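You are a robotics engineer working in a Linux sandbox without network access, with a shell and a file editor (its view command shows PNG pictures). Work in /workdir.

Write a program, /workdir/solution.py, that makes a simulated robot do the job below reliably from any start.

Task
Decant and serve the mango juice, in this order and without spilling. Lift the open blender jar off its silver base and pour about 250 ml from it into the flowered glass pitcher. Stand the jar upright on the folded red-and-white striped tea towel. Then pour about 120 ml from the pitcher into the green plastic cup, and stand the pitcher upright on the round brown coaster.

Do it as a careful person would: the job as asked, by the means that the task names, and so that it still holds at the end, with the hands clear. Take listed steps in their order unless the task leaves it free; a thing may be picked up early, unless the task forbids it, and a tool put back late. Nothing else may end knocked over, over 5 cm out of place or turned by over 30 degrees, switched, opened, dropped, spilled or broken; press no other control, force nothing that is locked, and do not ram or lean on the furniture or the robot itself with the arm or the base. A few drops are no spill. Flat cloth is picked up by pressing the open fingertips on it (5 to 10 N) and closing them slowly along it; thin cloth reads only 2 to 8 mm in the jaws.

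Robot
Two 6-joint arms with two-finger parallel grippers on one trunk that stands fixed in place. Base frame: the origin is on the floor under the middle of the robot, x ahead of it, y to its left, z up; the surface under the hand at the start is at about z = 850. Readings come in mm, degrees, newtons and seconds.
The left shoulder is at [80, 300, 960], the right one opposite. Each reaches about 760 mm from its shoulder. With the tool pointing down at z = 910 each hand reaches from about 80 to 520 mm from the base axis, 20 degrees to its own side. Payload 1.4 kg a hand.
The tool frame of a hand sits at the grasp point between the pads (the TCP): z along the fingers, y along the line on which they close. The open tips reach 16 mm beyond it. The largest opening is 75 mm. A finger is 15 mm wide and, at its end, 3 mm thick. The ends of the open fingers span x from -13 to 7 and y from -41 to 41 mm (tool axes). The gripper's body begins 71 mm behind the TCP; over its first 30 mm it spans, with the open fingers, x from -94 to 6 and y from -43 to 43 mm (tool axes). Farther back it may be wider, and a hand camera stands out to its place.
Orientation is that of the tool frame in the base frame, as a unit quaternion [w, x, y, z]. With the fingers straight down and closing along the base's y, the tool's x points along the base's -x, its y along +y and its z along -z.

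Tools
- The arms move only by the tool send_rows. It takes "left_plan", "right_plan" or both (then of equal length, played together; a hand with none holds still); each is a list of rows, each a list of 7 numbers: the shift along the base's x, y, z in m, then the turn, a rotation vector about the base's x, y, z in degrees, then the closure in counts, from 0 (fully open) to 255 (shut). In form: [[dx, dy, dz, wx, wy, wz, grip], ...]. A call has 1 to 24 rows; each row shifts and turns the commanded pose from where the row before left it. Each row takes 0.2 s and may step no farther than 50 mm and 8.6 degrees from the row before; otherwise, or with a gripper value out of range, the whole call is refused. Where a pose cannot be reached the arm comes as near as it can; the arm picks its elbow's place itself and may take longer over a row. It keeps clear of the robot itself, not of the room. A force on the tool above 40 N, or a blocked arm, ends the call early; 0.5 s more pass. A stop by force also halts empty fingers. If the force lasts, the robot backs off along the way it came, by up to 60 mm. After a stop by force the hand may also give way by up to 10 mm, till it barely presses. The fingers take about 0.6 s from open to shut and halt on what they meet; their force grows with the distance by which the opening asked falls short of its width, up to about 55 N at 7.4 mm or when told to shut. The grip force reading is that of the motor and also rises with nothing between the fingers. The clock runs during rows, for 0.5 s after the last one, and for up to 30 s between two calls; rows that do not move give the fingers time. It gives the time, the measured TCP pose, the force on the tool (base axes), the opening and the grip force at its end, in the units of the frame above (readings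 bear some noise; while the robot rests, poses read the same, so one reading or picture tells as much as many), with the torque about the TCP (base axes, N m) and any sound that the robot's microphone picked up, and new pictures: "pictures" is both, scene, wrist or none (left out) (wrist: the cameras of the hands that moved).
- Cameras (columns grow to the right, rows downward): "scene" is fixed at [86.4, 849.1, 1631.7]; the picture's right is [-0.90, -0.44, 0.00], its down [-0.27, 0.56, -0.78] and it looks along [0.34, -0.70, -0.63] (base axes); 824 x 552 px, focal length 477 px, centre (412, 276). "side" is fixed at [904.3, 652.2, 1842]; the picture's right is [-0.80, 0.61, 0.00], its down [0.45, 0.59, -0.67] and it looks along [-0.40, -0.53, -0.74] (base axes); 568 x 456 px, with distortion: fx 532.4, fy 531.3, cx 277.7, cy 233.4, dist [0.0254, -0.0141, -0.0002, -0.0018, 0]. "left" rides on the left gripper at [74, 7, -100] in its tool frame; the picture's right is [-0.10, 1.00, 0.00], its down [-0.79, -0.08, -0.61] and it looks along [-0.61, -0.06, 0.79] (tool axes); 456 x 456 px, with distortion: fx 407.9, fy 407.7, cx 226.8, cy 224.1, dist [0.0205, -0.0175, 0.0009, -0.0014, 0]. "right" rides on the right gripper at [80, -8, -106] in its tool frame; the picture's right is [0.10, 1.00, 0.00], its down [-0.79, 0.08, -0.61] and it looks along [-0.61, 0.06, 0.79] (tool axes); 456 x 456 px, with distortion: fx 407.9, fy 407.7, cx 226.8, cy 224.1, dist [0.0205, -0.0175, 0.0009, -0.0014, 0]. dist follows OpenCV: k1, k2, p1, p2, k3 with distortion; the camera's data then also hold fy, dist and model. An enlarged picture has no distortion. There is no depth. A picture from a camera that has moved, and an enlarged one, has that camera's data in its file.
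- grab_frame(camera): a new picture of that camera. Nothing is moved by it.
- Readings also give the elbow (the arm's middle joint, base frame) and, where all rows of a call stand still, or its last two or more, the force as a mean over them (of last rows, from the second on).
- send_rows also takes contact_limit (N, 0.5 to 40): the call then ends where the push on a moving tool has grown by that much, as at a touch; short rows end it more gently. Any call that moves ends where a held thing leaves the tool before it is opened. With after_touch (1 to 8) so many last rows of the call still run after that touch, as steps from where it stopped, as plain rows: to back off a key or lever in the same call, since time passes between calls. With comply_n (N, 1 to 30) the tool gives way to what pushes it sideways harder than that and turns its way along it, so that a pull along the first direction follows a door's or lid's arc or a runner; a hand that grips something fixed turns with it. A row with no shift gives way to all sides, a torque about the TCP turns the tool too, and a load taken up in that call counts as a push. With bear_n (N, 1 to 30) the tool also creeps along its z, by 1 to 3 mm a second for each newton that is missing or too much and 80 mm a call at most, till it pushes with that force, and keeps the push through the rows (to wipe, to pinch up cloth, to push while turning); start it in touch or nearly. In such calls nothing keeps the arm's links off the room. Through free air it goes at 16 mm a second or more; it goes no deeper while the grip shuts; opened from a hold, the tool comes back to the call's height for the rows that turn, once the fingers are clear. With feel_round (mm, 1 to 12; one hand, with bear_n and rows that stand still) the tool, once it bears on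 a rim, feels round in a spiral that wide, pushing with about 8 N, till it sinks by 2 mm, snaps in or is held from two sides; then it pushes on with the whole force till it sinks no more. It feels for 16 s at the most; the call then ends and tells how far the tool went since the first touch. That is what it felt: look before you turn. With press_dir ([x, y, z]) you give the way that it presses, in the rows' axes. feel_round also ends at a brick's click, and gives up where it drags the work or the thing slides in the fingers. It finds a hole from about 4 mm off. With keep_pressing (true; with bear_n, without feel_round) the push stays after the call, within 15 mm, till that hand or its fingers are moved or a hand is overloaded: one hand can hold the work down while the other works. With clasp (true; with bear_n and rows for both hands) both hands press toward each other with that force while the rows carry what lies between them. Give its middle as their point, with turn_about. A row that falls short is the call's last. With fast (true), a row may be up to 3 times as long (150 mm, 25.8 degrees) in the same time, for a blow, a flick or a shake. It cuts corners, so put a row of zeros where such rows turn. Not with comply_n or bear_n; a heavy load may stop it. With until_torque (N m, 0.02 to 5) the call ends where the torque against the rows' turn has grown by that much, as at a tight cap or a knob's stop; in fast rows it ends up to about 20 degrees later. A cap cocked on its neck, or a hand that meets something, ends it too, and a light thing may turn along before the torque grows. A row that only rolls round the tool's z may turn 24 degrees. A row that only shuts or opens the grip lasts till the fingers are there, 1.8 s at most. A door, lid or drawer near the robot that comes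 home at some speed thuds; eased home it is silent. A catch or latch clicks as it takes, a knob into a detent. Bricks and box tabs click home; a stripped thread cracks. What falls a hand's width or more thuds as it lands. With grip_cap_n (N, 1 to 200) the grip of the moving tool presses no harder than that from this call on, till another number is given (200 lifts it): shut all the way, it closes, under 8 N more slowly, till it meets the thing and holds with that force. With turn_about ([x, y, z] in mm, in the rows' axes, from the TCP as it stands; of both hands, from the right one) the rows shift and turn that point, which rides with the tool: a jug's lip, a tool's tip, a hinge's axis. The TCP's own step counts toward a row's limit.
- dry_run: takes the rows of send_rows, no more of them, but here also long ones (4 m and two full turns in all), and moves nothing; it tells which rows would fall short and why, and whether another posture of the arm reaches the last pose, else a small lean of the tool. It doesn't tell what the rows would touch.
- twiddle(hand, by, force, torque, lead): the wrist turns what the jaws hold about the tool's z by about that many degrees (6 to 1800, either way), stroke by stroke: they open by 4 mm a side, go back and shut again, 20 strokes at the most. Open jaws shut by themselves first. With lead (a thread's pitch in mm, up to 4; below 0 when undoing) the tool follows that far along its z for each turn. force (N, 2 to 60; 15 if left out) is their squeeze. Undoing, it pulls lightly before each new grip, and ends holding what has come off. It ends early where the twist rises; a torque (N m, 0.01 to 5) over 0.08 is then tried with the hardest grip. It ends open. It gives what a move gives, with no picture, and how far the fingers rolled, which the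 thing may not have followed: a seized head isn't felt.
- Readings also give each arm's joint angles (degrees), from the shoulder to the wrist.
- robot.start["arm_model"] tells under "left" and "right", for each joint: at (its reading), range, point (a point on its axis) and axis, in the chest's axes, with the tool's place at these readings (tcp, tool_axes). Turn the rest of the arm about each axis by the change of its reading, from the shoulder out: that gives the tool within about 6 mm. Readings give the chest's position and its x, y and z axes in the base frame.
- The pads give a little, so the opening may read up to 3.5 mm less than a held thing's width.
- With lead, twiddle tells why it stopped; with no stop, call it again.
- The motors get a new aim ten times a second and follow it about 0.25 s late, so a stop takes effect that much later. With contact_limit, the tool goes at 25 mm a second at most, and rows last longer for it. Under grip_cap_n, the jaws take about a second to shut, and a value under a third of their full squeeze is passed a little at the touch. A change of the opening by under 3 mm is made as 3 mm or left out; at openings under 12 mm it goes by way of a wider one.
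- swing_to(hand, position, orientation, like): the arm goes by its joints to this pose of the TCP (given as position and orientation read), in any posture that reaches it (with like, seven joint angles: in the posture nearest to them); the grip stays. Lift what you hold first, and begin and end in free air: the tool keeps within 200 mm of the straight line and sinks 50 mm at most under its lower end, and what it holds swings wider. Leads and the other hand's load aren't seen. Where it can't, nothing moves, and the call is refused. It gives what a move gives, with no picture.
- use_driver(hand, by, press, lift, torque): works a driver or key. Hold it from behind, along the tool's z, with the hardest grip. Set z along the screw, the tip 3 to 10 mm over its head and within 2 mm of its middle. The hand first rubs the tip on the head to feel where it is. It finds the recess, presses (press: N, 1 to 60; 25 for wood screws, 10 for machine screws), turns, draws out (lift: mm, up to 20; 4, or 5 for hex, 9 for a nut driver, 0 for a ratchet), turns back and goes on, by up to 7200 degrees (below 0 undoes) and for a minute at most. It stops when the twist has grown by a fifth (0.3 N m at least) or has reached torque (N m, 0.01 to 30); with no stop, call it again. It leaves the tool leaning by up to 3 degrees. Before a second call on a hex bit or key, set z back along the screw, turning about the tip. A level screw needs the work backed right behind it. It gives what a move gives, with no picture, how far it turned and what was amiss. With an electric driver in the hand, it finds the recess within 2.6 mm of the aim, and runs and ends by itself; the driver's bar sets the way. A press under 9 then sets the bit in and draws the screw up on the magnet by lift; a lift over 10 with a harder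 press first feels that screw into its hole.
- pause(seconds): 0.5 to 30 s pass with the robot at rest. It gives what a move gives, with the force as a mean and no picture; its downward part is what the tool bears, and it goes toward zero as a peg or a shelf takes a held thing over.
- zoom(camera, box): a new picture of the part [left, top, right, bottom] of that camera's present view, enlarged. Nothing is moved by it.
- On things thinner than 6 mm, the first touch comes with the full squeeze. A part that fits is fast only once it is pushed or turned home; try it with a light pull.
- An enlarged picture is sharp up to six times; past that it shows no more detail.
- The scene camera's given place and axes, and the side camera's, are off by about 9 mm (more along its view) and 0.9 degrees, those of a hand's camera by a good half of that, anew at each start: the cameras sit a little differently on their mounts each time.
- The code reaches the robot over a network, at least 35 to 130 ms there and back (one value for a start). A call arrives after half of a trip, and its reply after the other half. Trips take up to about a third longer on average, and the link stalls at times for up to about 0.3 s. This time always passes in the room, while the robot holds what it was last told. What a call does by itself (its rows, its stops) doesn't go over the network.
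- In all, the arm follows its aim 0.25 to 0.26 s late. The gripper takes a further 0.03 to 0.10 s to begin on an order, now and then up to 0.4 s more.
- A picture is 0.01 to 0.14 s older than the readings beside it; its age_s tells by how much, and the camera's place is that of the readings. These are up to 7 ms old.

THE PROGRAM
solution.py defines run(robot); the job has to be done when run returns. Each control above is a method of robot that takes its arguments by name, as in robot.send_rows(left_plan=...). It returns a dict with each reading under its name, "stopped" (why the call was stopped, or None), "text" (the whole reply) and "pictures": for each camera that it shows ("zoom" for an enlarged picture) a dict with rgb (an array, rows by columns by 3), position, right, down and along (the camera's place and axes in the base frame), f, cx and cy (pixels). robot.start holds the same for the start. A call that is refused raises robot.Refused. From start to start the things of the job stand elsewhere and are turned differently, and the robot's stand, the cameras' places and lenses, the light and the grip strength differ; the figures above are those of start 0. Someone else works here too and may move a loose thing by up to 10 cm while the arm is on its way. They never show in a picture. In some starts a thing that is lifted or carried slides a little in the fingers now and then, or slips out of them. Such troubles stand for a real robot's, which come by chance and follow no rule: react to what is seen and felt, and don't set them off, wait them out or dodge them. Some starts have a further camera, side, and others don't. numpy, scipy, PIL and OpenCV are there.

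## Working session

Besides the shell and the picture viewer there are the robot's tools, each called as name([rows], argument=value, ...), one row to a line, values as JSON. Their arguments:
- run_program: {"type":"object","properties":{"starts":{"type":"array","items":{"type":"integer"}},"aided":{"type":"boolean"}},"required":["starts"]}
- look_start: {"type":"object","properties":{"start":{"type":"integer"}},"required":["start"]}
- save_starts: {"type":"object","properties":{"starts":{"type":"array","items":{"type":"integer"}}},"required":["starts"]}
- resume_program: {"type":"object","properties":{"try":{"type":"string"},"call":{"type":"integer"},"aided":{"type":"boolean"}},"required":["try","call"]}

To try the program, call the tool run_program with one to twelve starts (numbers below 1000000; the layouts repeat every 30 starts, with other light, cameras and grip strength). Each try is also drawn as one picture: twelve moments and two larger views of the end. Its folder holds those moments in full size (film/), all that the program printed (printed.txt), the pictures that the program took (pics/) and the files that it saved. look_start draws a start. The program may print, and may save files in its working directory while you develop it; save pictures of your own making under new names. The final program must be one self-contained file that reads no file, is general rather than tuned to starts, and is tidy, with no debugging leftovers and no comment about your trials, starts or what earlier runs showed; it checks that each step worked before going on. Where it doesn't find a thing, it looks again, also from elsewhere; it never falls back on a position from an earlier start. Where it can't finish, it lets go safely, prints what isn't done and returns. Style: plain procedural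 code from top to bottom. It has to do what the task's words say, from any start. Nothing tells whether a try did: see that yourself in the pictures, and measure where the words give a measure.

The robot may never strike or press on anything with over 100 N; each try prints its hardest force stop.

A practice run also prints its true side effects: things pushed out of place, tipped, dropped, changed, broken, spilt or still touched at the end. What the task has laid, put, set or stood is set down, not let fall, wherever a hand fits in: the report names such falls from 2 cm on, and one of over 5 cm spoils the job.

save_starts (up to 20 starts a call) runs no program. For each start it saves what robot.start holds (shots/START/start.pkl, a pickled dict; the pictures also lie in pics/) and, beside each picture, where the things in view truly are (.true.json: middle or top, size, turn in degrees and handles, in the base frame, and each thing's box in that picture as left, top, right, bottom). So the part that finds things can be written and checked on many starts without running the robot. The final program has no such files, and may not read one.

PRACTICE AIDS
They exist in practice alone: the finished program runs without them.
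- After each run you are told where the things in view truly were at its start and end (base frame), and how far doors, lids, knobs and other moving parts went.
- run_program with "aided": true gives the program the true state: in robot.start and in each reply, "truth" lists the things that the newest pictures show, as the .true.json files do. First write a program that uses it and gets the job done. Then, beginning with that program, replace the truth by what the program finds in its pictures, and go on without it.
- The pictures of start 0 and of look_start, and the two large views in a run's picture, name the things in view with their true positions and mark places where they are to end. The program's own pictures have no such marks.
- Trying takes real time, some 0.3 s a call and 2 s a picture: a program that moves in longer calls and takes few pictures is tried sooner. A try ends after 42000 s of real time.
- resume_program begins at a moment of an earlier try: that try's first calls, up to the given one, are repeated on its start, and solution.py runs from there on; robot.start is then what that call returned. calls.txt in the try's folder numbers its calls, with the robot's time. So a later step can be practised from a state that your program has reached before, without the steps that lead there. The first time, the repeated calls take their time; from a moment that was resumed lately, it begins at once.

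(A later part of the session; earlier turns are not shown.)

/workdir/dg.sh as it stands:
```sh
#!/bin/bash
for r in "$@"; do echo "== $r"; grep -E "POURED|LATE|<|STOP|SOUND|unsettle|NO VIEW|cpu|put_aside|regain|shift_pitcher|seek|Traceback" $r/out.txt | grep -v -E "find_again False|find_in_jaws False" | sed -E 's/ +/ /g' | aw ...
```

```bash
cd /workdir; ./dg.sh runs/039_* | cut -c1-140; grep -hE "see (jar|pitcher) held" runs/039_*/out.txt | awk '{for(i=1;i<=NF;i++) if($i=="tilt"&&!s){s=$(i+1)}; if(s>50) print $4,$NF; s=0}' | sort -k1,1 -k2,2g | awk '{a[$1]=a[$1]" "$2} END{for(k in a)print k,a[k]}'
```

```text
== runs/039_start39
[57 t97] > shift_pitcher
[187 t277] POURED pitcher model 159 -> 178 sd 9 left 143   late 0.4 reserve -13 go True
[199 t292] POURED pitcher model 240 -> 238 sd 8 left 84   late 0.5 reserve -6 go True
[318 t455] POURED cup model 24 -> 24 UNSHOWN sd 37 left 214   late 3.4 reserve 40 go True
[330 t480] POURED cup model 85 -> 90 sd 12 left 148   late 3.2 reserve 2 go True
[342 t505] POURED cup model 129 -> 118 sd 9 left 120   late 3.8 reserve 21 go True
[384 t582] cpu 178 real 3475 pics 210 {'jar': 84, 'pitcher': 120, 'cup': 118}
== runs/039_start42
[120 t198] POURED pitcher model 149 -> 162 sd 10 left 138   late 0.6 reserve -12 go True
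[132 t214] POURED pitcher model 240 -> 239 sd 10 left 61   late 0.7 reserve -5 go True
[253 t375] POURED cup model 12 -> 12 UNSHOWN sd 34 left 227   late 3.4 reserve 40 go True
[265 t390] POURED cup model 72 -> 70 sd 4 left 169   late 3.5 reserve 14 go True
[277 t406] POURED cup model 99 -> 105 sd 4 left 134   late 3.2 reserve -12 go True
[289 t422] POURED cup model 119 -> 123 sd 4 left 115   late 3.0 reserve -2 go True
[325 t479] cpu 128 real 3379 pics 188 {'jar': 61, 'pitcher': 115, 'cup': 123}
== runs/039_start49
[54 t93] > shift_pitcher
[172 t255] POURED pitcher model 150 -> 145 sd 10 left 193   late 1.3 reserve -8 go True
[184 t271] POURED pitcher model 229 -> 230 sd 10 left 108   late 1.2 reserve -4 go True
[196 t288] POURED pitcher model 266 -> 266 sd 10 left 72   late 1.2 reserve 2 go True
[313 t444] POURED cup model 14 -> 14 UNSHOWN sd 41 left 252   late 3.4 reserve 40 go True
[324 t459] POURED cup model 93 -> 84 sd 6 left 182   late 3.8 reserve 9 go True
[335 t475] POURED cup model 109 -> 111 sd 5 left 155   late 3.6 reserve -1 go True
[346 t491] POURED cup model 115 -> 123 sd 5 left 143   late 3.2 reserve -4 go True
[387 t549] cpu 144 real 3990 pics 218 {'jar': 72, 'pitcher': 143, 'cup': 123}
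== runs/039_start55
[124 t211] POURED pitcher model 145 -> 147 sd 9 left 181   late 1.0 reserve -18 go True
[136 t227] POURED pitcher model 237 -> 236 sd 8 left 92   late 1.1 reserve 0 go True
[219 t342] > put_aside right
[326 t500] POURED cup model 32 -> 32 UNSHOWN sd 34 left 204   late 3.4 reserve 40 go True
[338 t517] POURED cup model 74 -> 74 UNSHOWN sd 37 left 162   late 3.4 reserve 0 go False
[344 t527] > seek_level pitcher cup
[348 t532] POURED cup model 74 -> 74 UNSHOWN sd 46 left 162
[348 t532] NO VIEWPOINT right
[351 t532] POURED cup model 74 -> 71 sd 11 left 165
[351 t532] < pour False
[381 t573] POURED cup model 71 -> 71 UNSHOWN sd 36 left 165   late 3.4 reserve 40 go True
[393 t590] POURED cup model 79 -> 79 UNSHOWN sd 39 left 157   late 3.4 reserve 0 go False
[399 t600] > seek_level pitcher cup
[403 t603] POURED cup model 79 -> 79 UNSHOWN sd 48 left 157
[407 t607] POURED cup model 79 -> 91 sd 11 left 146
[407 t607] < pour False
[437 t647] POURED cup model 91 -> 91 UNSHOWN sd 34 left 146   late 3.4 reserve 40 go True
[449 t663] POURED cup model 91 -> 91 UNSHOWN sd 38 left 146   late 3.4 reserve 0 go True
[461 t679] POURED cup model 111 -> 123 sd 5 left 113   late 2.8 reserve -4 go True
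[496 t732] STOP time_s: 732.5
[497 t736] <! let_go Stopped('the left arm was stopped in row 4 (left hand): the arm was blocked; the commanded pose is now the measured one
[497 t736] <! stand Stopped('the left arm was stopped in row 4 (left hand): the arm was blocked; the commanded pose is now the measured one'
[547 t809] cpu 192 real 4593 pics 303 {'jar': 92, 'pitcher': 113, 'cup': 123}
== runs/039_start56
[56 t104] > shift_pitcher
[180 t284] POURED pitcher model 153 -> 162 sd 10 left 154   late 0.8 reserve -8 go True
[192 t301] POURED pitcher model 162 -> 187 sd 10 left 130   late -2.0 reserve -129 go True
[204 t319] POURED pitcher model 251 -> 218 sd 9 left 99   late -0.6 reserve 1 go True
[216 t335] POURED pitcher model 276 -> 254 sd 9 left 63   late 0.5 reserve 0 go True
[341 t513] POURED cup model 45 -> 45 UNSHOWN sd 33 left 209   late 3.4 reserve 40 go True
[353 t528] POURED cup model 94 -> 86 sd 4 left 168   late 3.8 reserve 8 go True
[365 t544] POURED cup model 112 -> 113 sd 3 left 141   late 3.7 reserve 2 go True
[377 t560] POURED cup model 127 -> 127 sd 4 left 127   late 3.7 reserve 6 go True
[424 t634] cpu 150 real 4089 pics 231 {'jar': 63, 'pitcher': 127, 'cup': 127}
== runs/039_start58
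[54 t89] > shift_pitcher
[185 t265] POURED pitcher model 165 -> 173 sd 8 left 137   late 0.8 reserve -12 go True
[197 t281] POURED pitcher model 244 -> 243 sd 7 left 67   late 0.8 reserve -3 go True
[321 t443] POURED cup model 49 -> 52 sd 8 left 191   late 3.3 reserve 3 go True
[333 t459] POURED cup model 107 -> 101 sd 7 left 143   late 3.6 reserve 4 go True
[345 t475] POURED cup model 101 -> 106 sd 4 left 137   late 3.3 reserve -0 go True
[357 t490] POURED cup model 109 -> 112 sd 4 left 132   late 3.2 reserve -0 go True
[369 t505] POURED cup model 112 -> 116 sd 4 left 128   late 3.2 reserve 6 go True
[412 t572] cpu 144 real 3770 pics 226 {'jar': 67, 'pitcher': 128, 'cup': 116}
jar  -0.5 -0.4 -0.4 -0.3 -0.2 -0.2 -0.1 +0.0 -0.0 -0.0 +0.1 +0.2 +0.2 +0.2 +0.3 +0.3 +0.3 +0.4 +0.4 +0.5 +0.7
pitcher  -0.9 -0.9 -0.9 -0.9 -0.8 -0.7 -0.6 -0.6 -0.5 -0.5 -0.5 -0.5 -0.4 -0.3 -0.2 -0.2 -0.2 -0.2 -0.1 -0.1 +0.0 -0.0 -0.0 +0.1 +0.1 +0.1 +0.1 +0.1 +0.2 +0.2 +0.2 +0.2 +0.3 +0.3 +0.4
```

```bash
cd /workdir && ls && wc -l src/* && cat mkfinal.sh mk2.sh dg.sh && ls runs | tail -20
```

```text
__pycache__
dev
dg.sh
mk.sh
mk2.sh
mkfinal.sh
mont.py
pics
pr.sh
runs
shots
solution.py
src
src_026
src_028
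src_036
src_038
start0
tab.py
v
   208 src/a_geo.py
   127 src/b_shapes.py
   142 src/c_know.py
   135 src/d_move.py
   303 src/e_plan.py
   122 src/f_view.py
   518 src/g_see.py
    53 src/g_tell.py
   619 src/h_task.py
  2227 total
#!/bin/bash
cd /workdir; python - <<'PY'
import glob,re
s='\n\n'.join(open(f).read().strip('\n')+'\n' for f in sorted(glob.glob('src/[a-h]_*.py')))
open('solution.py','w').write(re.sub(r'\n{4,}','\n\n\n',s))
PY
#!/bin/bash
# mk2.sh [extra dev files]: development build with logging
cd /workdir; cat src/[a-h]_*.py "$@" dev/dbg.py > solution.py
#!/bin/bash
for r in "$@"; do echo "== $r"; grep -E "POURED|LATE|<|STOP|SOUND|unsettle|NO VIEW|cpu|put_aside|regain|shift_pitcher|seek|Traceback" $r/out.txt | grep -v -E "find_again False|find_in_jaws False" | sed -E 's/ +/ /g' | awk '/LATE/{sub(/.*LATE/,"   late"); print last $0; last=""; next} {if(last)print last; last=$0} END{if(last)print last}'; done
032_start45
033_start45
034_start45
035_start45
036_start46
036_start47
036_start48
036_start49
037_start47
037_start49
038_start47
038_start49
038_start51
038_start54
039_start39
039_start42
039_start49
039_start55
039_start56
039_start58
```

```bash
cd /workdir && cat src/a_geo.py src/b_shapes.py src/c_know.py src/d_move.py
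```

```text
"""Decant juice from the blender jar into the pitcher, then serve a cup of it.

Lengths are in mm, angles in degrees, forces in N and volumes in ml.  Poses are 4 x 4
matrices; most functions take whole arrays of them.  A thing's frame has its origin under
the middle of its foot, z along its axis and x toward its handle.
"""
import cv2
import numpy as np
from scipy.spatial import cKDTree
from scipy.spatial.transform import Rotation

JAR_POUR = 250.0
CUP_POUR = 120.0
COUNTER = 850.0
HANDS = {"left": 1.0, "right": -1.0}
OTHER = {"left": "right", "right": "left"}
UP = np.array([0.0, 0.0, 1.0])

S = {}      # what the program knows and has commanded; filled by run()


class GiveUp(Exception):
    """A step cannot be done safely."""


class Stopped(GiveUp):
    """An arm has met something."""


class Slipped(GiveUp):
    """A vessel has left the jaws."""


# ---------------------------------------------------------------- poses

def shift(x=0.0, y=0.0, z=0.0):
    xyz = np.stack(np.broadcast_arrays(x, y, z), -1)
    T = np.tile(np.eye(4), xyz.shape[:-1] + (1, 1))
    T[..., :3, 3] = xyz
    return T


def turn(axis, angle):
    a = np.radians(angle)
    i, j = ("xyz".index(axis) + 1) % 3, ("xyz".index(axis) + 2) % 3
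    T = np.tile(np.eye(4), np.shape(a) + (1, 1))
    T[..., i, i] = T[..., j, j] = np.cos(a)
    T[..., j, i], T[..., i, j] = np.sin(a), -np.sin(a)
    return T


def inv(T):
    return np.linalg.inv(T)


def place(T):
    return T[..., :3, 3]


def carry(T, points):
    """Points (n, 3) of the frame T, in the outer frame."""
    return np.asarray(points, float) @ np.swapaxes(T[..., :3, :3], -1, -2) + T[..., None, :3, 3]


def nudge(T, d):
    """T shifted by d[:3] and turned about its own origin by the rotation vector d[3:]."""
    d = np.asarray(d, float)
    R = Rotation.from_rotvec(np.radians(d[..., 3:]).reshape(-1, 3)).as_matrix()
    out = shift(*np.moveaxis(place(T) + d[..., :3], -1, 0))
    out[..., :3, :3] = R.reshape(d.shape[:-1] + (3, 3)) @ T[..., :3, :3]
    return out


def between(A, B):
    """The d for which nudge(A, d) is B."""
    R = B[..., :3, :3] @ np.swapaxes(A[..., :3, :3], -1, -2)
    w = Rotation.from_matrix(R.reshape(-1, 3, 3)).as_rotvec().reshape(R.shape[:-1])
    return np.concatenate([place(B) - place(A), np.degrees(w)], -1)


def blend(A, B, n=12):
    return nudge(A, np.linspace(0, 1, n)[:, None] * between(A, B))


def size(v):
    return np.linalg.norm(v, axis=-1)


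def unit(v):
    return v / np.maximum(size(v), 1e-9)[..., None]


def yaw_of(T):
    return np.degrees(np.arctan2(T[..., 1, 0], T[..., 0, 0]))


def tilt_of(T):
    return np.degrees(np.arccos(np.clip(T[..., 2, 2], -1, 1)))


def upright(point, yaw):
    return shift(*np.moveaxis(np.asarray(point, float), -1, 0)) @ turn("z", yaw)


def ring(r, z, n=12):
    a = np.arange(n) * 2 * np.pi / n
    return np.stack([r * np.cos(a), r * np.sin(a), np.full(n, float(z))], -1)


def together(*balls):
    """Several sets of balls (centres, radii) as one."""
    return tuple(np.concatenate(part) for part in zip(*balls))


def grid(*values):
    return [v.ravel() for v in np.meshgrid(*values, indexing="ij")]


def pointing(yaw, pitch):
    """The tool with its fingers toward yaw and pitch below level, its camera underneath."""
    return turn("z", yaw) @ turn("y", 90.0 + np.asarray(pitch))


# ---------------------------------------------------------------- the arms

ARM_ROOT = np.array([60.0, 300.0, 960.0])
SHOULDER, UPPER_ARM, FOREARM, WRIST = 20.0, 264.0, 252.3, 74.0
WRIST_IN_TOOL = np.array([-43.7, 0.0, -166.4])
ELBOW_STRAIGHT = 13.76
JOINT_LOW = np.array([-148, -88, -90, -88, 2, -118.0])
JOINT_HIGH = np.array([173, 118, 175, 88, 178, 118.0])
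STIFFNESS = np.radians([80, 80, 80, 10, 10, 10.0]) * 1000      # N mm per degree
FRICTION = np.array([0.12, 0.4, 0.5, 0.42, 0.3, 0.3])          # degrees of lag
FRICTION_PER_SAG = np.array([0, 0.09, 0.07, 0.025, 0.025, 0.015])
NO_LOAD = np.zeros(4)       # a load is (weight * its place in the tool frame, weight)

# Balls (x, y, z, radius) round the hand in the tool frame: fingers, body, wrist and camera.
HAND_BALLS = np.array([
    [-5, 0, -4, 30], [-18, 30, -52, 36], [-18, -30, -52, 36], [-22, 0, -86, 46],
    [-66, 0, -86, 46], [-44, 0, -128, 38], [-44, 0, -166, 44], [12, 0, -130, 14],
    [45, 0, -120, 14], [78, 0, -110, 22.0]])


def joints_for(hand, T):
    """Joint angles for a tool pose; beyond reach, the elbow's angle falls under straight."""
    s = HANDS[hand]
    x, y, z = T[..., :3, 0], T[..., :3, 1], T[..., :3, 2]
    d = carry(T, WRIST_IN_TOOL[None])[..., 0, :] - ARM_ROOT * [1, s, 1]
    swing = np.arctan2(d[..., 1], d[..., 0])
    out = np.stack([np.cos(swing), np.sin(swing), 0 * swing], -1)
    pitch = np.arctan2((z * out).sum(-1), z[..., 2])
    pitch = np.where(pitch < -1.0, pitch + 2 * np.pi, pitch)
    r = np.hypot(d[..., 0], d[..., 1]) - SHOULDER - WRIST * np.sin(pitch)
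    h = d[..., 2] - WRIST * np.cos(pitch)
    c = (r * r + h * h - UPPER_ARM ** 2 - FOREARM ** 2) / (2 * UPPER_ARM * FOREARM)
    elbow = np.arccos(np.clip(c, -1, 1)) - np.maximum(c - 1, 0)
    q2 = np.arctan2(r, h) - np.arctan2(FOREARM * np.sin(elbow), UPPER_ARM + FOREARM * np.cos(elbow))
    q3 = elbow + np.radians(ELBOW_STRAIGHT)
    q5 = np.pi / 2 + s * np.arcsin(np.clip((z * np.cross(UP, out)).sum(-1), -1, 1))
    under = out * np.cos(pitch)[..., None] - UP * np.sin(pitch)[..., None]
    q6 = s * np.arctan2((under * y).sum(-1), (under * x).sum(-1))
    return np.degrees(np.stack([-s * swing, q2, q3, pitch - q2 - q3, q5, q6], -1))


def arm_frames(hand, q):
    """The frames of the six joints and of the tool."""
    s = HANDS[hand]
    root = shift(*(ARM_ROOT * [1, s, 1])) @ turn("z", -s * q[..., 0])
    shoulder = root @ shift(SHOULDER) @ turn("y", q[..., 1])
    elbow = shoulder @ shift(z=UPPER_ARM) @ turn("y", q[..., 2] - ELBOW_STRAIGHT)
    pitch = elbow @ shift(z=FOREARM) @ turn("y", q[..., 3] + ELBOW_STRAIGHT)
    yaw = pitch @ shift(z=WRIST) @ turn("x", -s * (q[..., 4] - 90))
    roll = yaw @ turn("z", -s * q[..., 5])
    return root, shoulder, elbow, pitch, yaw, roll, roll @ shift(*-WRIST_IN_TOOL)


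def tool_at(hand, q):
    return arm_frames(hand, q)[-1]


def sag(hand, q, load):
    """How far each joint must be commanded beyond its aim to bear a load."""
    s = HANDS[hand]
    *frames, tool = arm_frames(hand, q)
    moment = (tool[..., :3, :] @ load[..., None])[..., 0]
    torques = [sign * (F[..., :3, axis] * np.cross(moment - load[..., 3:] * place(F), UP)).sum(-1)
               for F, axis, sign in zip(frames, (2, 1, 1, 1, 0, 2), (-s, 1, 1, 1, -s, -s))]
    return np.stack(torques, -1) / STIFFNESS


def joint_room(hand, q, load=NO_LOAD):
    """Degrees left to the joint limits with this load, or the reach left in steps of 1.5 mm."""
    q = q - S["pose"][hand]
    both = np.stack([q, q + sag(hand, q, load)]) if load[3] else q[None]
    bend = q[..., 2] - ELBOW_STRAIGHT
    reach = np.where(bend > 0, bend ** 2 / 51, bend / 0.44)
    return np.minimum(np.minimum(both - JOINT_LOW, JOINT_HIGH - both).min((0, -1)), reach / 1.5)


def arm_balls(hand, q):
    """Centres and radii of balls that cover the hand and the arm."""
    _, shoulder, elbow, pitch, _, _, tool = arm_frames(hand, q)
    shares = np.array([0.25, 0.5, 0.75, 1.0])[:, None] * UP
    centres = [carry(tool, HAND_BALLS[:, :3]), carry(pitch, [[0, 0, 37], [-58, 0, 68]]),
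               carry(elbow, shares * FOREARM), carry(shoulder, shares * UPPER_ARM)]
    return np.concatenate(centres, -2), np.r_[HAND_BALLS[:, 3], 42, 42, 46, 36, 34, 42, 42, 42, 42, 50]


# ---------------------------------------------------------------- the things

# Upright cones (x, bottom z, top z, bottom radius, top radius) that cover each thing.
BULK = {
    "jar": [(0, 0, 232, 53, 64), (82, 55, 232, 16, 16), (104, 55, 232, 15, 15)],
    "pitcher": [(0, 0, 165, 70, 42), (0, 165, 216, 42, 49), (-48, 195, 216, 8, 12),
                (66, 180, 207, 14, 14), (91, 100, 200, 11, 11)],
    "cup": [(0, 0, 100, 29, 38)],
    "glass": [(0, 0, 125, 35, 35)],
    "blender": [(0, 0, 112, 110, 110), (0, 112, 165, 98, 62)],
    "towel": [(0, 0, 17, 100, 100)],
    "coaster": [(0, 0, 6, 50, 50)],
}
HEIGHT = {name: max(cone[2] for cone in cones) for name, cones in BULK.items()}
# Balls (z, radius) that stand for a thing where it hides another.
SCREEN = {
    "jar": [(35, 54), (85, 56), (135, 56), (185, 58)],
    "pitcher": [(35, 66), (95, 55), (160, 42)],
    "cup": [(28, 30), (50, 31), (72, 33)],
    "blender": [(50, 85), (90, 85), (115, 75)],
}
FLAT = ("towel", "coaster")
JAR_SEAT = 150.0        # the jar's foot above the foot of the blender

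# The inside of each vessel as (radius, z), the tip of its spout, and its weight and centre.
INSIDE = {
    "jar": [(50, 33), (52, 74), (56, 167), (59.5, 232)],
    "pitcher": [(56, 5), (62, 10), (64, 18), (64.5, 28), (63, 40), (53, 92), (43.5, 137), (39.3, 167),
                (40, 187), (45, 205), (48, 214)],
    "cup": [(26, 3), (35, 100)],
}
LIP = {"jar": np.array([-66.0, 0, 232]), "pitcher": np.array([-59.0, 0, 216])}
EMPTY = {"jar": (6.7, [12, 0, 78]), "pitcher": (8.2, [8, 0, 95])}
JUICE_WEIGHT = 0.0103
FOOT = 55.0         # the radius on which either vessel stands
DEPTH = {"jar": 8.0, "pitcher": 18.0}       # how far behind the TCP the jaws pinch the handle

# Where the lip is held while tilting: (tilt, distance back from the mouth, height over it).
POUR_PATH = {
    "jar": np.array([(0, 110, 170), (30, 70, 145), (50, 30, 98), (60, 10, 70), (70, 4, 48),
                     (80, 4, 33), (95, 4, 26)]),
    "pitcher": np.array([(0, 60, 260), (30, 50, 235), (50, 30, 180), (70, 8, 92), (80, 4, 48),
                         (88, 4, 32), (105, 4, 30)]),
}


def skin(name):
    """Points on the outside of a thing."""
    rings = [ring(r0 + (r1 - r0) * t, z0 + (z1 - z0) * t, 10 if r0 > 20 else 2) + [x, 0, 0]
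             for x, z0, z1, r0, r1 in BULK[name] for t in np.linspace(0, 1, 2 + (z1 - z0) // 80)]
    return np.concatenate(rings)


def inner_radius(name, z):
    r, zs = np.array(INSIDE[name], float).T
    return np.interp(z, zs, r, left=0)


def volume_under(name, level):
    z = np.linspace(INSIDE[name][0][1], max(level, INSIDE[name][0][1]), 60)
    return np.pi * np.mean(inner_radius(name, z) ** 2) * (z[-1] - z[0]) / 1000


def cells(name, tilt):
    """Millilitre by millilitre, the inside of a tilted vessel from its lowest place up."""
    x, z = grid(np.arange(-69, 70, 2.0), np.arange(1, HEIGHT[name], 2.0))
    ml = 2 * np.sqrt(np.maximum(inner_radius(name, z) ** 2 - x * x, 0)) * 4 / 1000
    height = x * np.sin(np.radians(tilt)) + z * np.cos(np.radians(tilt))
    order = np.argsort(np.where(ml > 0, height, np.inf))[:np.count_nonzero(ml)]
    return np.stack([x, 0 * x, z], -1)[order], height[order], ml[order]


def kept_at(name, tilt):
    """What a vessel can still hold at this tilt."""
    points, height, ml = cells(name, tilt)
    r, z = np.array([row for row in INSIDE[name] if row[1] > 150]).T
    brinks = z * np.cos(np.radians(tilt)) - r * np.sin(np.radians(tilt))
    under = np.clip((brinks.max() - height) / 2 + 0.5, 0, 1)
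    return (ml * under)[points[:, 2] < z[brinks.argmax()]].sum()


def tilt_keeping(name, volume):
    tilts = np.arange(101, 50, -1.0)
    return np.interp(max(volume, 2), [kept_at(name, tilt) for tilt in tilts], tilts)


def load_of(name, grasp, tilt=0.0):
    """The load on a tool that holds the vessel at the pose grasp of the vessel's frame."""
    weight, centre = EMPTY[name]
    points, _, ml = cells(name, tilt)
    juice = JUICE_WEIGHT * ml * (np.cumsum(ml) <= S["juice"][name])
    return inv(grasp) @ np.r_[weight * np.array(centre) + juice @ points, weight + juice.sum()]


def handle_grasps(name):
    """Tool poses across the handle, from either side: the jaws close toward the vessel."""
    if name == "jar":
        side, pitch, z = grid([-90, 90], [-20, -15, -11, -8, -4, 0, 5], [108, 134])
        return shift(101 + 0.04 * z, 0, z) @ turn("y", 2.3) @ pointing(side, pitch) @ shift(z=DEPTH[name])
    side, pitch = grid([-90, 90], [0, 5, 10, 15, 20])
    z = np.interp(pitch, [0, 10, 20], [126, 120, 108])      # the finger stays under the handle's arch
    return shift(85 + 0.06 * z, 0, z) @ turn("y", 3) @ pointing(side, pitch) @ shift(z=DEPTH[name])


def rim_grasps():
    """Tool poses that pinch the pitcher's rim lengthwise, away from its spout and handle."""
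    spot, side, pitch = grid([-130, -110, -90, -70, -50, 50, 70, 90, 110, 130], [-1, 1], [20, 30, 40])
    lean = turn("z", spot) @ shift(40, 8 * side, 204) @ turn("y", 10)
    return lean @ pointing(90 * side, pitch)


def pouring(name, mouth, yaw, tilt):
    """The pose of a vessel at this tilt on its way to pour into the given mouth."""
    tilts, back, height = POUR_PATH[name].T
    lip = shift(np.interp(tilt, tilts, back), 0, np.interp(tilt, tilts, height))
    return upright(mouth, yaw) @ lip @ turn("y", -np.asarray(tilt)) @ shift(*-LIP[name])


def top_of(name):
    return place(located(name)) + HEIGHT[name] * UP


def foot_height(name):
    """The height of a vessel's lowest point."""
    return carry(located(name), ring(FOOT, 0))[:, 2].min()




# ---------------------------------------------------------------- what is known, and how well
#
# One Kalman filter holds the poses of the things and of the cameras, and the offsets of the
# joints from their readings.  A hand's camera and a held vessel hang on that hand.

OFFSET_SPREAD = np.array([0.8, 1.5, 1.7, 2.5, 1.5, 2.4])


def spread(mm, degrees):
    """The covariance of a pose with these standard deviations."""
    return np.diag(np.r_[np.broadcast_to(mm, 3), np.broadcast_to(degrees, 3)] ** 2.0)


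def standing_spread(mm, yaw):
    return spread([mm, mm, 0.5], [0.15, 0.15, yaw])


def grip_spread(name, mm, degrees):
    """The covariance of a held vessel that shifts and turns about the grasp point."""
    T = S["pose"][name]
    A = between(T, nudge(np.eye(4), 0.01 * np.eye(6)) @ T).T / 0.01
    return A @ spread(mm, degrees) @ A.T


def block(name):
    k = 6 * S["order"].index(name)
    return slice(k, k + 6)


def believe(name, value, cov, parent=None):
    """Start a pose, or an arm's offsets, afresh."""
    if name not in S["order"]:
        S["order"].append(name)
        S["cov"] = np.pad(S["cov"], (0, 6))
    S["pose"][name], S["parent"][name] = value, parent
    S["cov"][block(name)] = S["cov"][:, block(name)] = 0
    doubt(name, cov)


def doubt(name, cov):
    S["cov"][block(name), block(name)] += cov


def posture(hand):
    """The true angles of an arm's joints."""
    return S["read"][hand] + S["pose"][hand]


def located(name, dx=None):
    """The pose of a tool, camera or thing, optionally for a change dx of the filter's state."""
    if name is None:
        return np.eye(4)
    d = np.zeros(6) if dx is None else dx[..., block(name)]
    if name in HANDS:
        return tool_at(name, posture(name) + d)
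    return located(S["parent"][name], dx) @ nudge(S["pose"][name], d)


def seen_from(frame, name):
    """A pose in another frame, and its derivative by the filter's state."""
    dx = np.eye(len(S["cov"])) * 0.01
    T = inv(located(frame)) @ located(name)
    return T, between(T, inv(located(frame, dx)) @ located(name, dx)).T / 0.01


def hang(name, parent):
    """Let a thing move with a hand from now on, or with none."""
    T, H = seen_from(parent, name)
    F = np.eye(len(S["cov"]))
    F[block(name)] = H
    S["cov"], S["pose"][name], S["parent"][name] = F @ S["cov"] @ F.T, T, parent


def correct(H, residual, noise):
    """Take in the measurement H dx = residual, which has the covariance noise."""
    P = S["cov"]
    gain = np.linalg.solve(H @ P @ H.T + noise, H @ P).T
    P = P - gain @ H @ P
    S["cov"], dx = (P + P.T) / 2, gain @ residual
    for name in S["order"]:
        if name in HANDS:
            S["pose"][name] = S["pose"][name] + dx[block(name)]
            S[name]["aim"] = S[name]["aim"] + dx[block(name)]
        else:
            S["pose"][name] = nudge(S["pose"][name], dx[block(name)])


def knowledge():
    """A copy of all that correct() and doubt() change."""
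    return dict(S["pose"]), S["cov"].copy(), {hand: S[hand]["aim"] for hand in HANDS}


def recall(poses, cov, aims):
    S.update(pose=dict(poses), cov=cov.copy())
    for hand, aim in aims.items():
        S[hand]["aim"] = aim


def camera_pose(picture):
    T = shift(*picture["position"])
    axes = np.array([picture["right"], picture["down"], picture["along"]], float).T
    T[:3, :3] = Rotation.from_matrix(axes).as_matrix()
    return T


def reading(reply, hand):
    w, x, y, z = reply[hand + "_orientation"]
    T = shift(*reply[hand + "_position"])
    T[:3, :3] = Rotation.from_quat([x, y, z, w]).as_matrix()
    return T


def take_readings(reply):
    """Follow the arms' readings; play in the joints and in the grip adds doubt as they move."""
    read = {hand: np.delete(reply[hand + "_joint angles"], 2) for hand in HANDS}
    for hand in HANDS:
        motion = np.minimum(np.abs(read[hand] - S["read"][hand]).max() / 15, 1)
        doubt(hand, np.diag((0.12 * OFFSET_SPREAD) ** 2) * motion)
        if S[hand]["holds"]:
            doubt(S[hand]["holds"], grip_spread(S[hand]["holds"], 0.8, 0.6) * motion)
        S[hand].update(width=reply[hand + "_gripper_width"], squeeze=reply[hand + "_grip_force"])
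    S["read"] = read


def begin(robot):
    start = robot.start
    S.clear()
    S.update(robot=robot, random=np.random.default_rng(1), pose={}, parent={}, order=[], cov=np.zeros((0, 0)),
             found=[], lens={}, done=0, clutter=UNSURVEYED, juice={"jar": 325.0, "pitcher": 0.0, "cup": 0.0},
             read={hand: np.delete(start[hand + "_joint angles"], 2) for hand in HANDS})
    for hand in HANDS:
        S[hand] = dict(aim=S["read"][hand], command=reading(start, hand), trim=np.zeros(6), lag=np.zeros(6),
                       load=NO_LOAD, holds=None, gripped=0.0, opening=75.0, width=75.0, options={})
        believe(hand, np.zeros(6), np.diag(OFFSET_SPREAD ** 2))
    for camera, picture in start["pictures"].items():
        S["lens"][camera] = dict(picture, size=np.array(picture["rgb"].shape[1::-1]), white=white_of(picture["rgb"]))
        if camera in HANDS:
            believe(camera + " camera", inv(reading(start, camera)) @ camera_pose(picture), spread(4.5, 0.35), camera)
        else:
            believe(camera + " camera", camera_pose(picture), spread(8.0, 0.7))


# ---------------------------------------------------------------- moving a soft arm

HEAVY = 18.0        # from this sag of shoulder, elbow and wrist together, an arm rests far from its command
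EASE = 0.7          # the share of the joints' friction that then helps to hold it up


def rows_to(hand, q, load, lag):
    """Rows that command a posture, beyond its aim by the sag and by the share lag of the friction."""
    arm, bend = S[hand], sag(hand, q, load)
    lead = (FRICTION + FRICTION_PER_SAG * np.abs(bend)) * lag
    command = tool_at(hand, np.clip(q - S["pose"][hand] + bend + lead + arm["trim"], JOINT_LOW, JOINT_HIGH))
    step = between(arm["command"], command)
    parts = int(max(size(step[:3]) / 49, size(step[3:]) / 8.5)) + 1
    arm.update(aim=q, load=load, command=command)
    grip = int(round(255 * (1 - arm["opening"] / 75)))
    return [[*map(float, step / parts * [0.001, 0.001, 0.001, 1, 1, 1]), grip]] * parts


def rows_for(hand, postures, loads):
    """Rows through the postures; under a heavy load, the last ones ease the command back toward the arm."""
    arm, rows = S[hand], []
    for q, load in zip(postures, loads):
        arm["lag"] = np.clip(arm["lag"] + 8 * (q - arm["aim"]), -1, 1)
        rows += rows_to(hand, q, load, arm["lag"])
    bend = sag(hand, arm["aim"], arm["load"]) * [0, 1, 1, 1, 0, 0]
    if np.abs(bend).sum() > HEAVY:
        lifting = arm["lag"] * np.sign(bend) > -EASE * (bend != 0)
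        for lag in (arm["lag"], np.where(lifting, -EASE * np.sign(bend), arm["lag"])):
            rows += rows_to(hand, arm["aim"], arm["load"], lag)
    return rows


def play(hand, postures, loads):
    """Command the postures; gives why the arm stopped, if it did."""
    arm, rows = S[hand], rows_for(hand, postures, loads)
    for k in range(0, len(rows), 24):
        reply = S["robot"].send_rows(**{hand + "_plan": rows[k:k + 24]}, **arm["options"])
        arm["options"] = {}
        take_readings(reply)
        if reply["stopped"]:
            arm.update(aim=posture(hand), command=reading(reply, hand))
            return reply["stopped"]
    return None


def bear_again(hand, postures):
    """A stop among these postures has taken away the lead for the sag: give it back bit by bit."""
    arm, load = S[hand], S[hand]["load"]
    q = postures[np.argmin(size(postures - posture(hand) - sag(hand, posture(hand), load)))]
    for top in (1.05, 1.15, 1.25):
        relax(hand)
        arm.update(aim=q, command=tool_at(hand, q - S["pose"][hand]))
        if not play(hand, [q] * 16, np.outer(np.interp(range(16), [0, 10, 12, 15], [0.1, top, top, 1]), load)):
            break
    relax(hand)
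    rows_for(hand, [arm["aim"]], [load])


def send(hand, postures, loads):
    """Command the postures, and check that the arm went on and that it still holds its vessel."""
    arm = S[hand]
    stopped = play(hand, postures, loads)
    if arm["holds"] and not stopped and arm["squeeze"] < 10:        # the jaws have given way: shut them again
        stopped = play(hand, [arm["aim"]] * 4, [arm["load"]] * 4)
    if arm["holds"] and arm["width"] < 0.4 * arm["gripped"]:
        raise Slipped(f"the {arm['holds']} slipped out of the {hand} hand")
    if stopped:
        if arm["holds"]:
            bear_again(hand, postures)
        raise Stopped(f"the {hand} arm was {stopped}")


def follow(hand, path, pace=1.0, load=None, rows=2):
    """Ease along a path of postures, while the load changes to the given one."""
    arm = S[hand]
    path = np.vstack([arm["aim"], path])
    tools = tool_at(hand, path)
    steps = between(tools[:-1], tools[1:])
    lengths = [size(steps[:, :3]) / 22, size(steps[:, 3:]) / 4, abs(np.diff(path, axis=0)).max(-1) / 5]
    way = np.r_[0, np.cumsum(np.max(lengths, 0) / pace + 1e-6)]
    calls = int(way[-1] / 20) + 1
    rows = max(int(way[-1] / calls) + 2, rows)
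    t = np.linspace(0, 1, rows + 1)[1:]
    first, last = arm["load"], arm["load"] if load is None else load
    for k in range(calls):
        share = (k + t - 0.4 * np.sin(2 * np.pi * t) / (2 * np.pi)) / calls
        postures = np.stack([np.interp(share * way[-1], way, joint) for joint in path.T], -1)
        send(hand, postures, first + share[:, None] * (last - first))


def aimed(hand):
    return tool_at(hand, S[hand]["aim"])


def slide(hand, tools, **how):
    """Move the tool through the given poses on straight lines."""
    corners = np.concatenate([aimed(hand)[None], tools.reshape(-1, 4, 4)])
    line = np.concatenate([blend(A, B, 7)[1:] for A, B in zip(corners, corners[1:])])
    follow(hand, joints_for(hand, line), **how)


def go(hand, path):
    follow(hand, path, 0.9 if S[hand]["holds"] else 1.4)


def travel(hand, T):
    """Take the tool to the pose T, round whatever is in the way."""
    go(hand, route(hand, joints_for(hand, T)))


def settle(hand, mm=1.5):
    """Trim the command until the arm is where it aims."""
    arm = S[hand]
    for _ in range(3):
        off = between(located(hand), aimed(hand))
        if size(off[:3]) < mm and size(off[3:]) < 0.4 * mm:
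            return
        arm["trim"] = np.clip(arm["trim"] + 0.7 * (arm["aim"] - posture(hand)), -6, 6)
        follow(hand, arm["aim"])


def relax(hand):
    """Aim at where the arm is, so that it pushes no more than its load needs."""
    S[hand].update(aim=posture(hand), trim=np.zeros(6), lag=np.zeros(6))


def set_jaws(hand, opening):
    S[hand]["opening"] = opening
    follow(hand, S[hand]["aim"], rows=5)


def wait(seconds):
    take_readings(S["robot"].pause(seconds=seconds))
```

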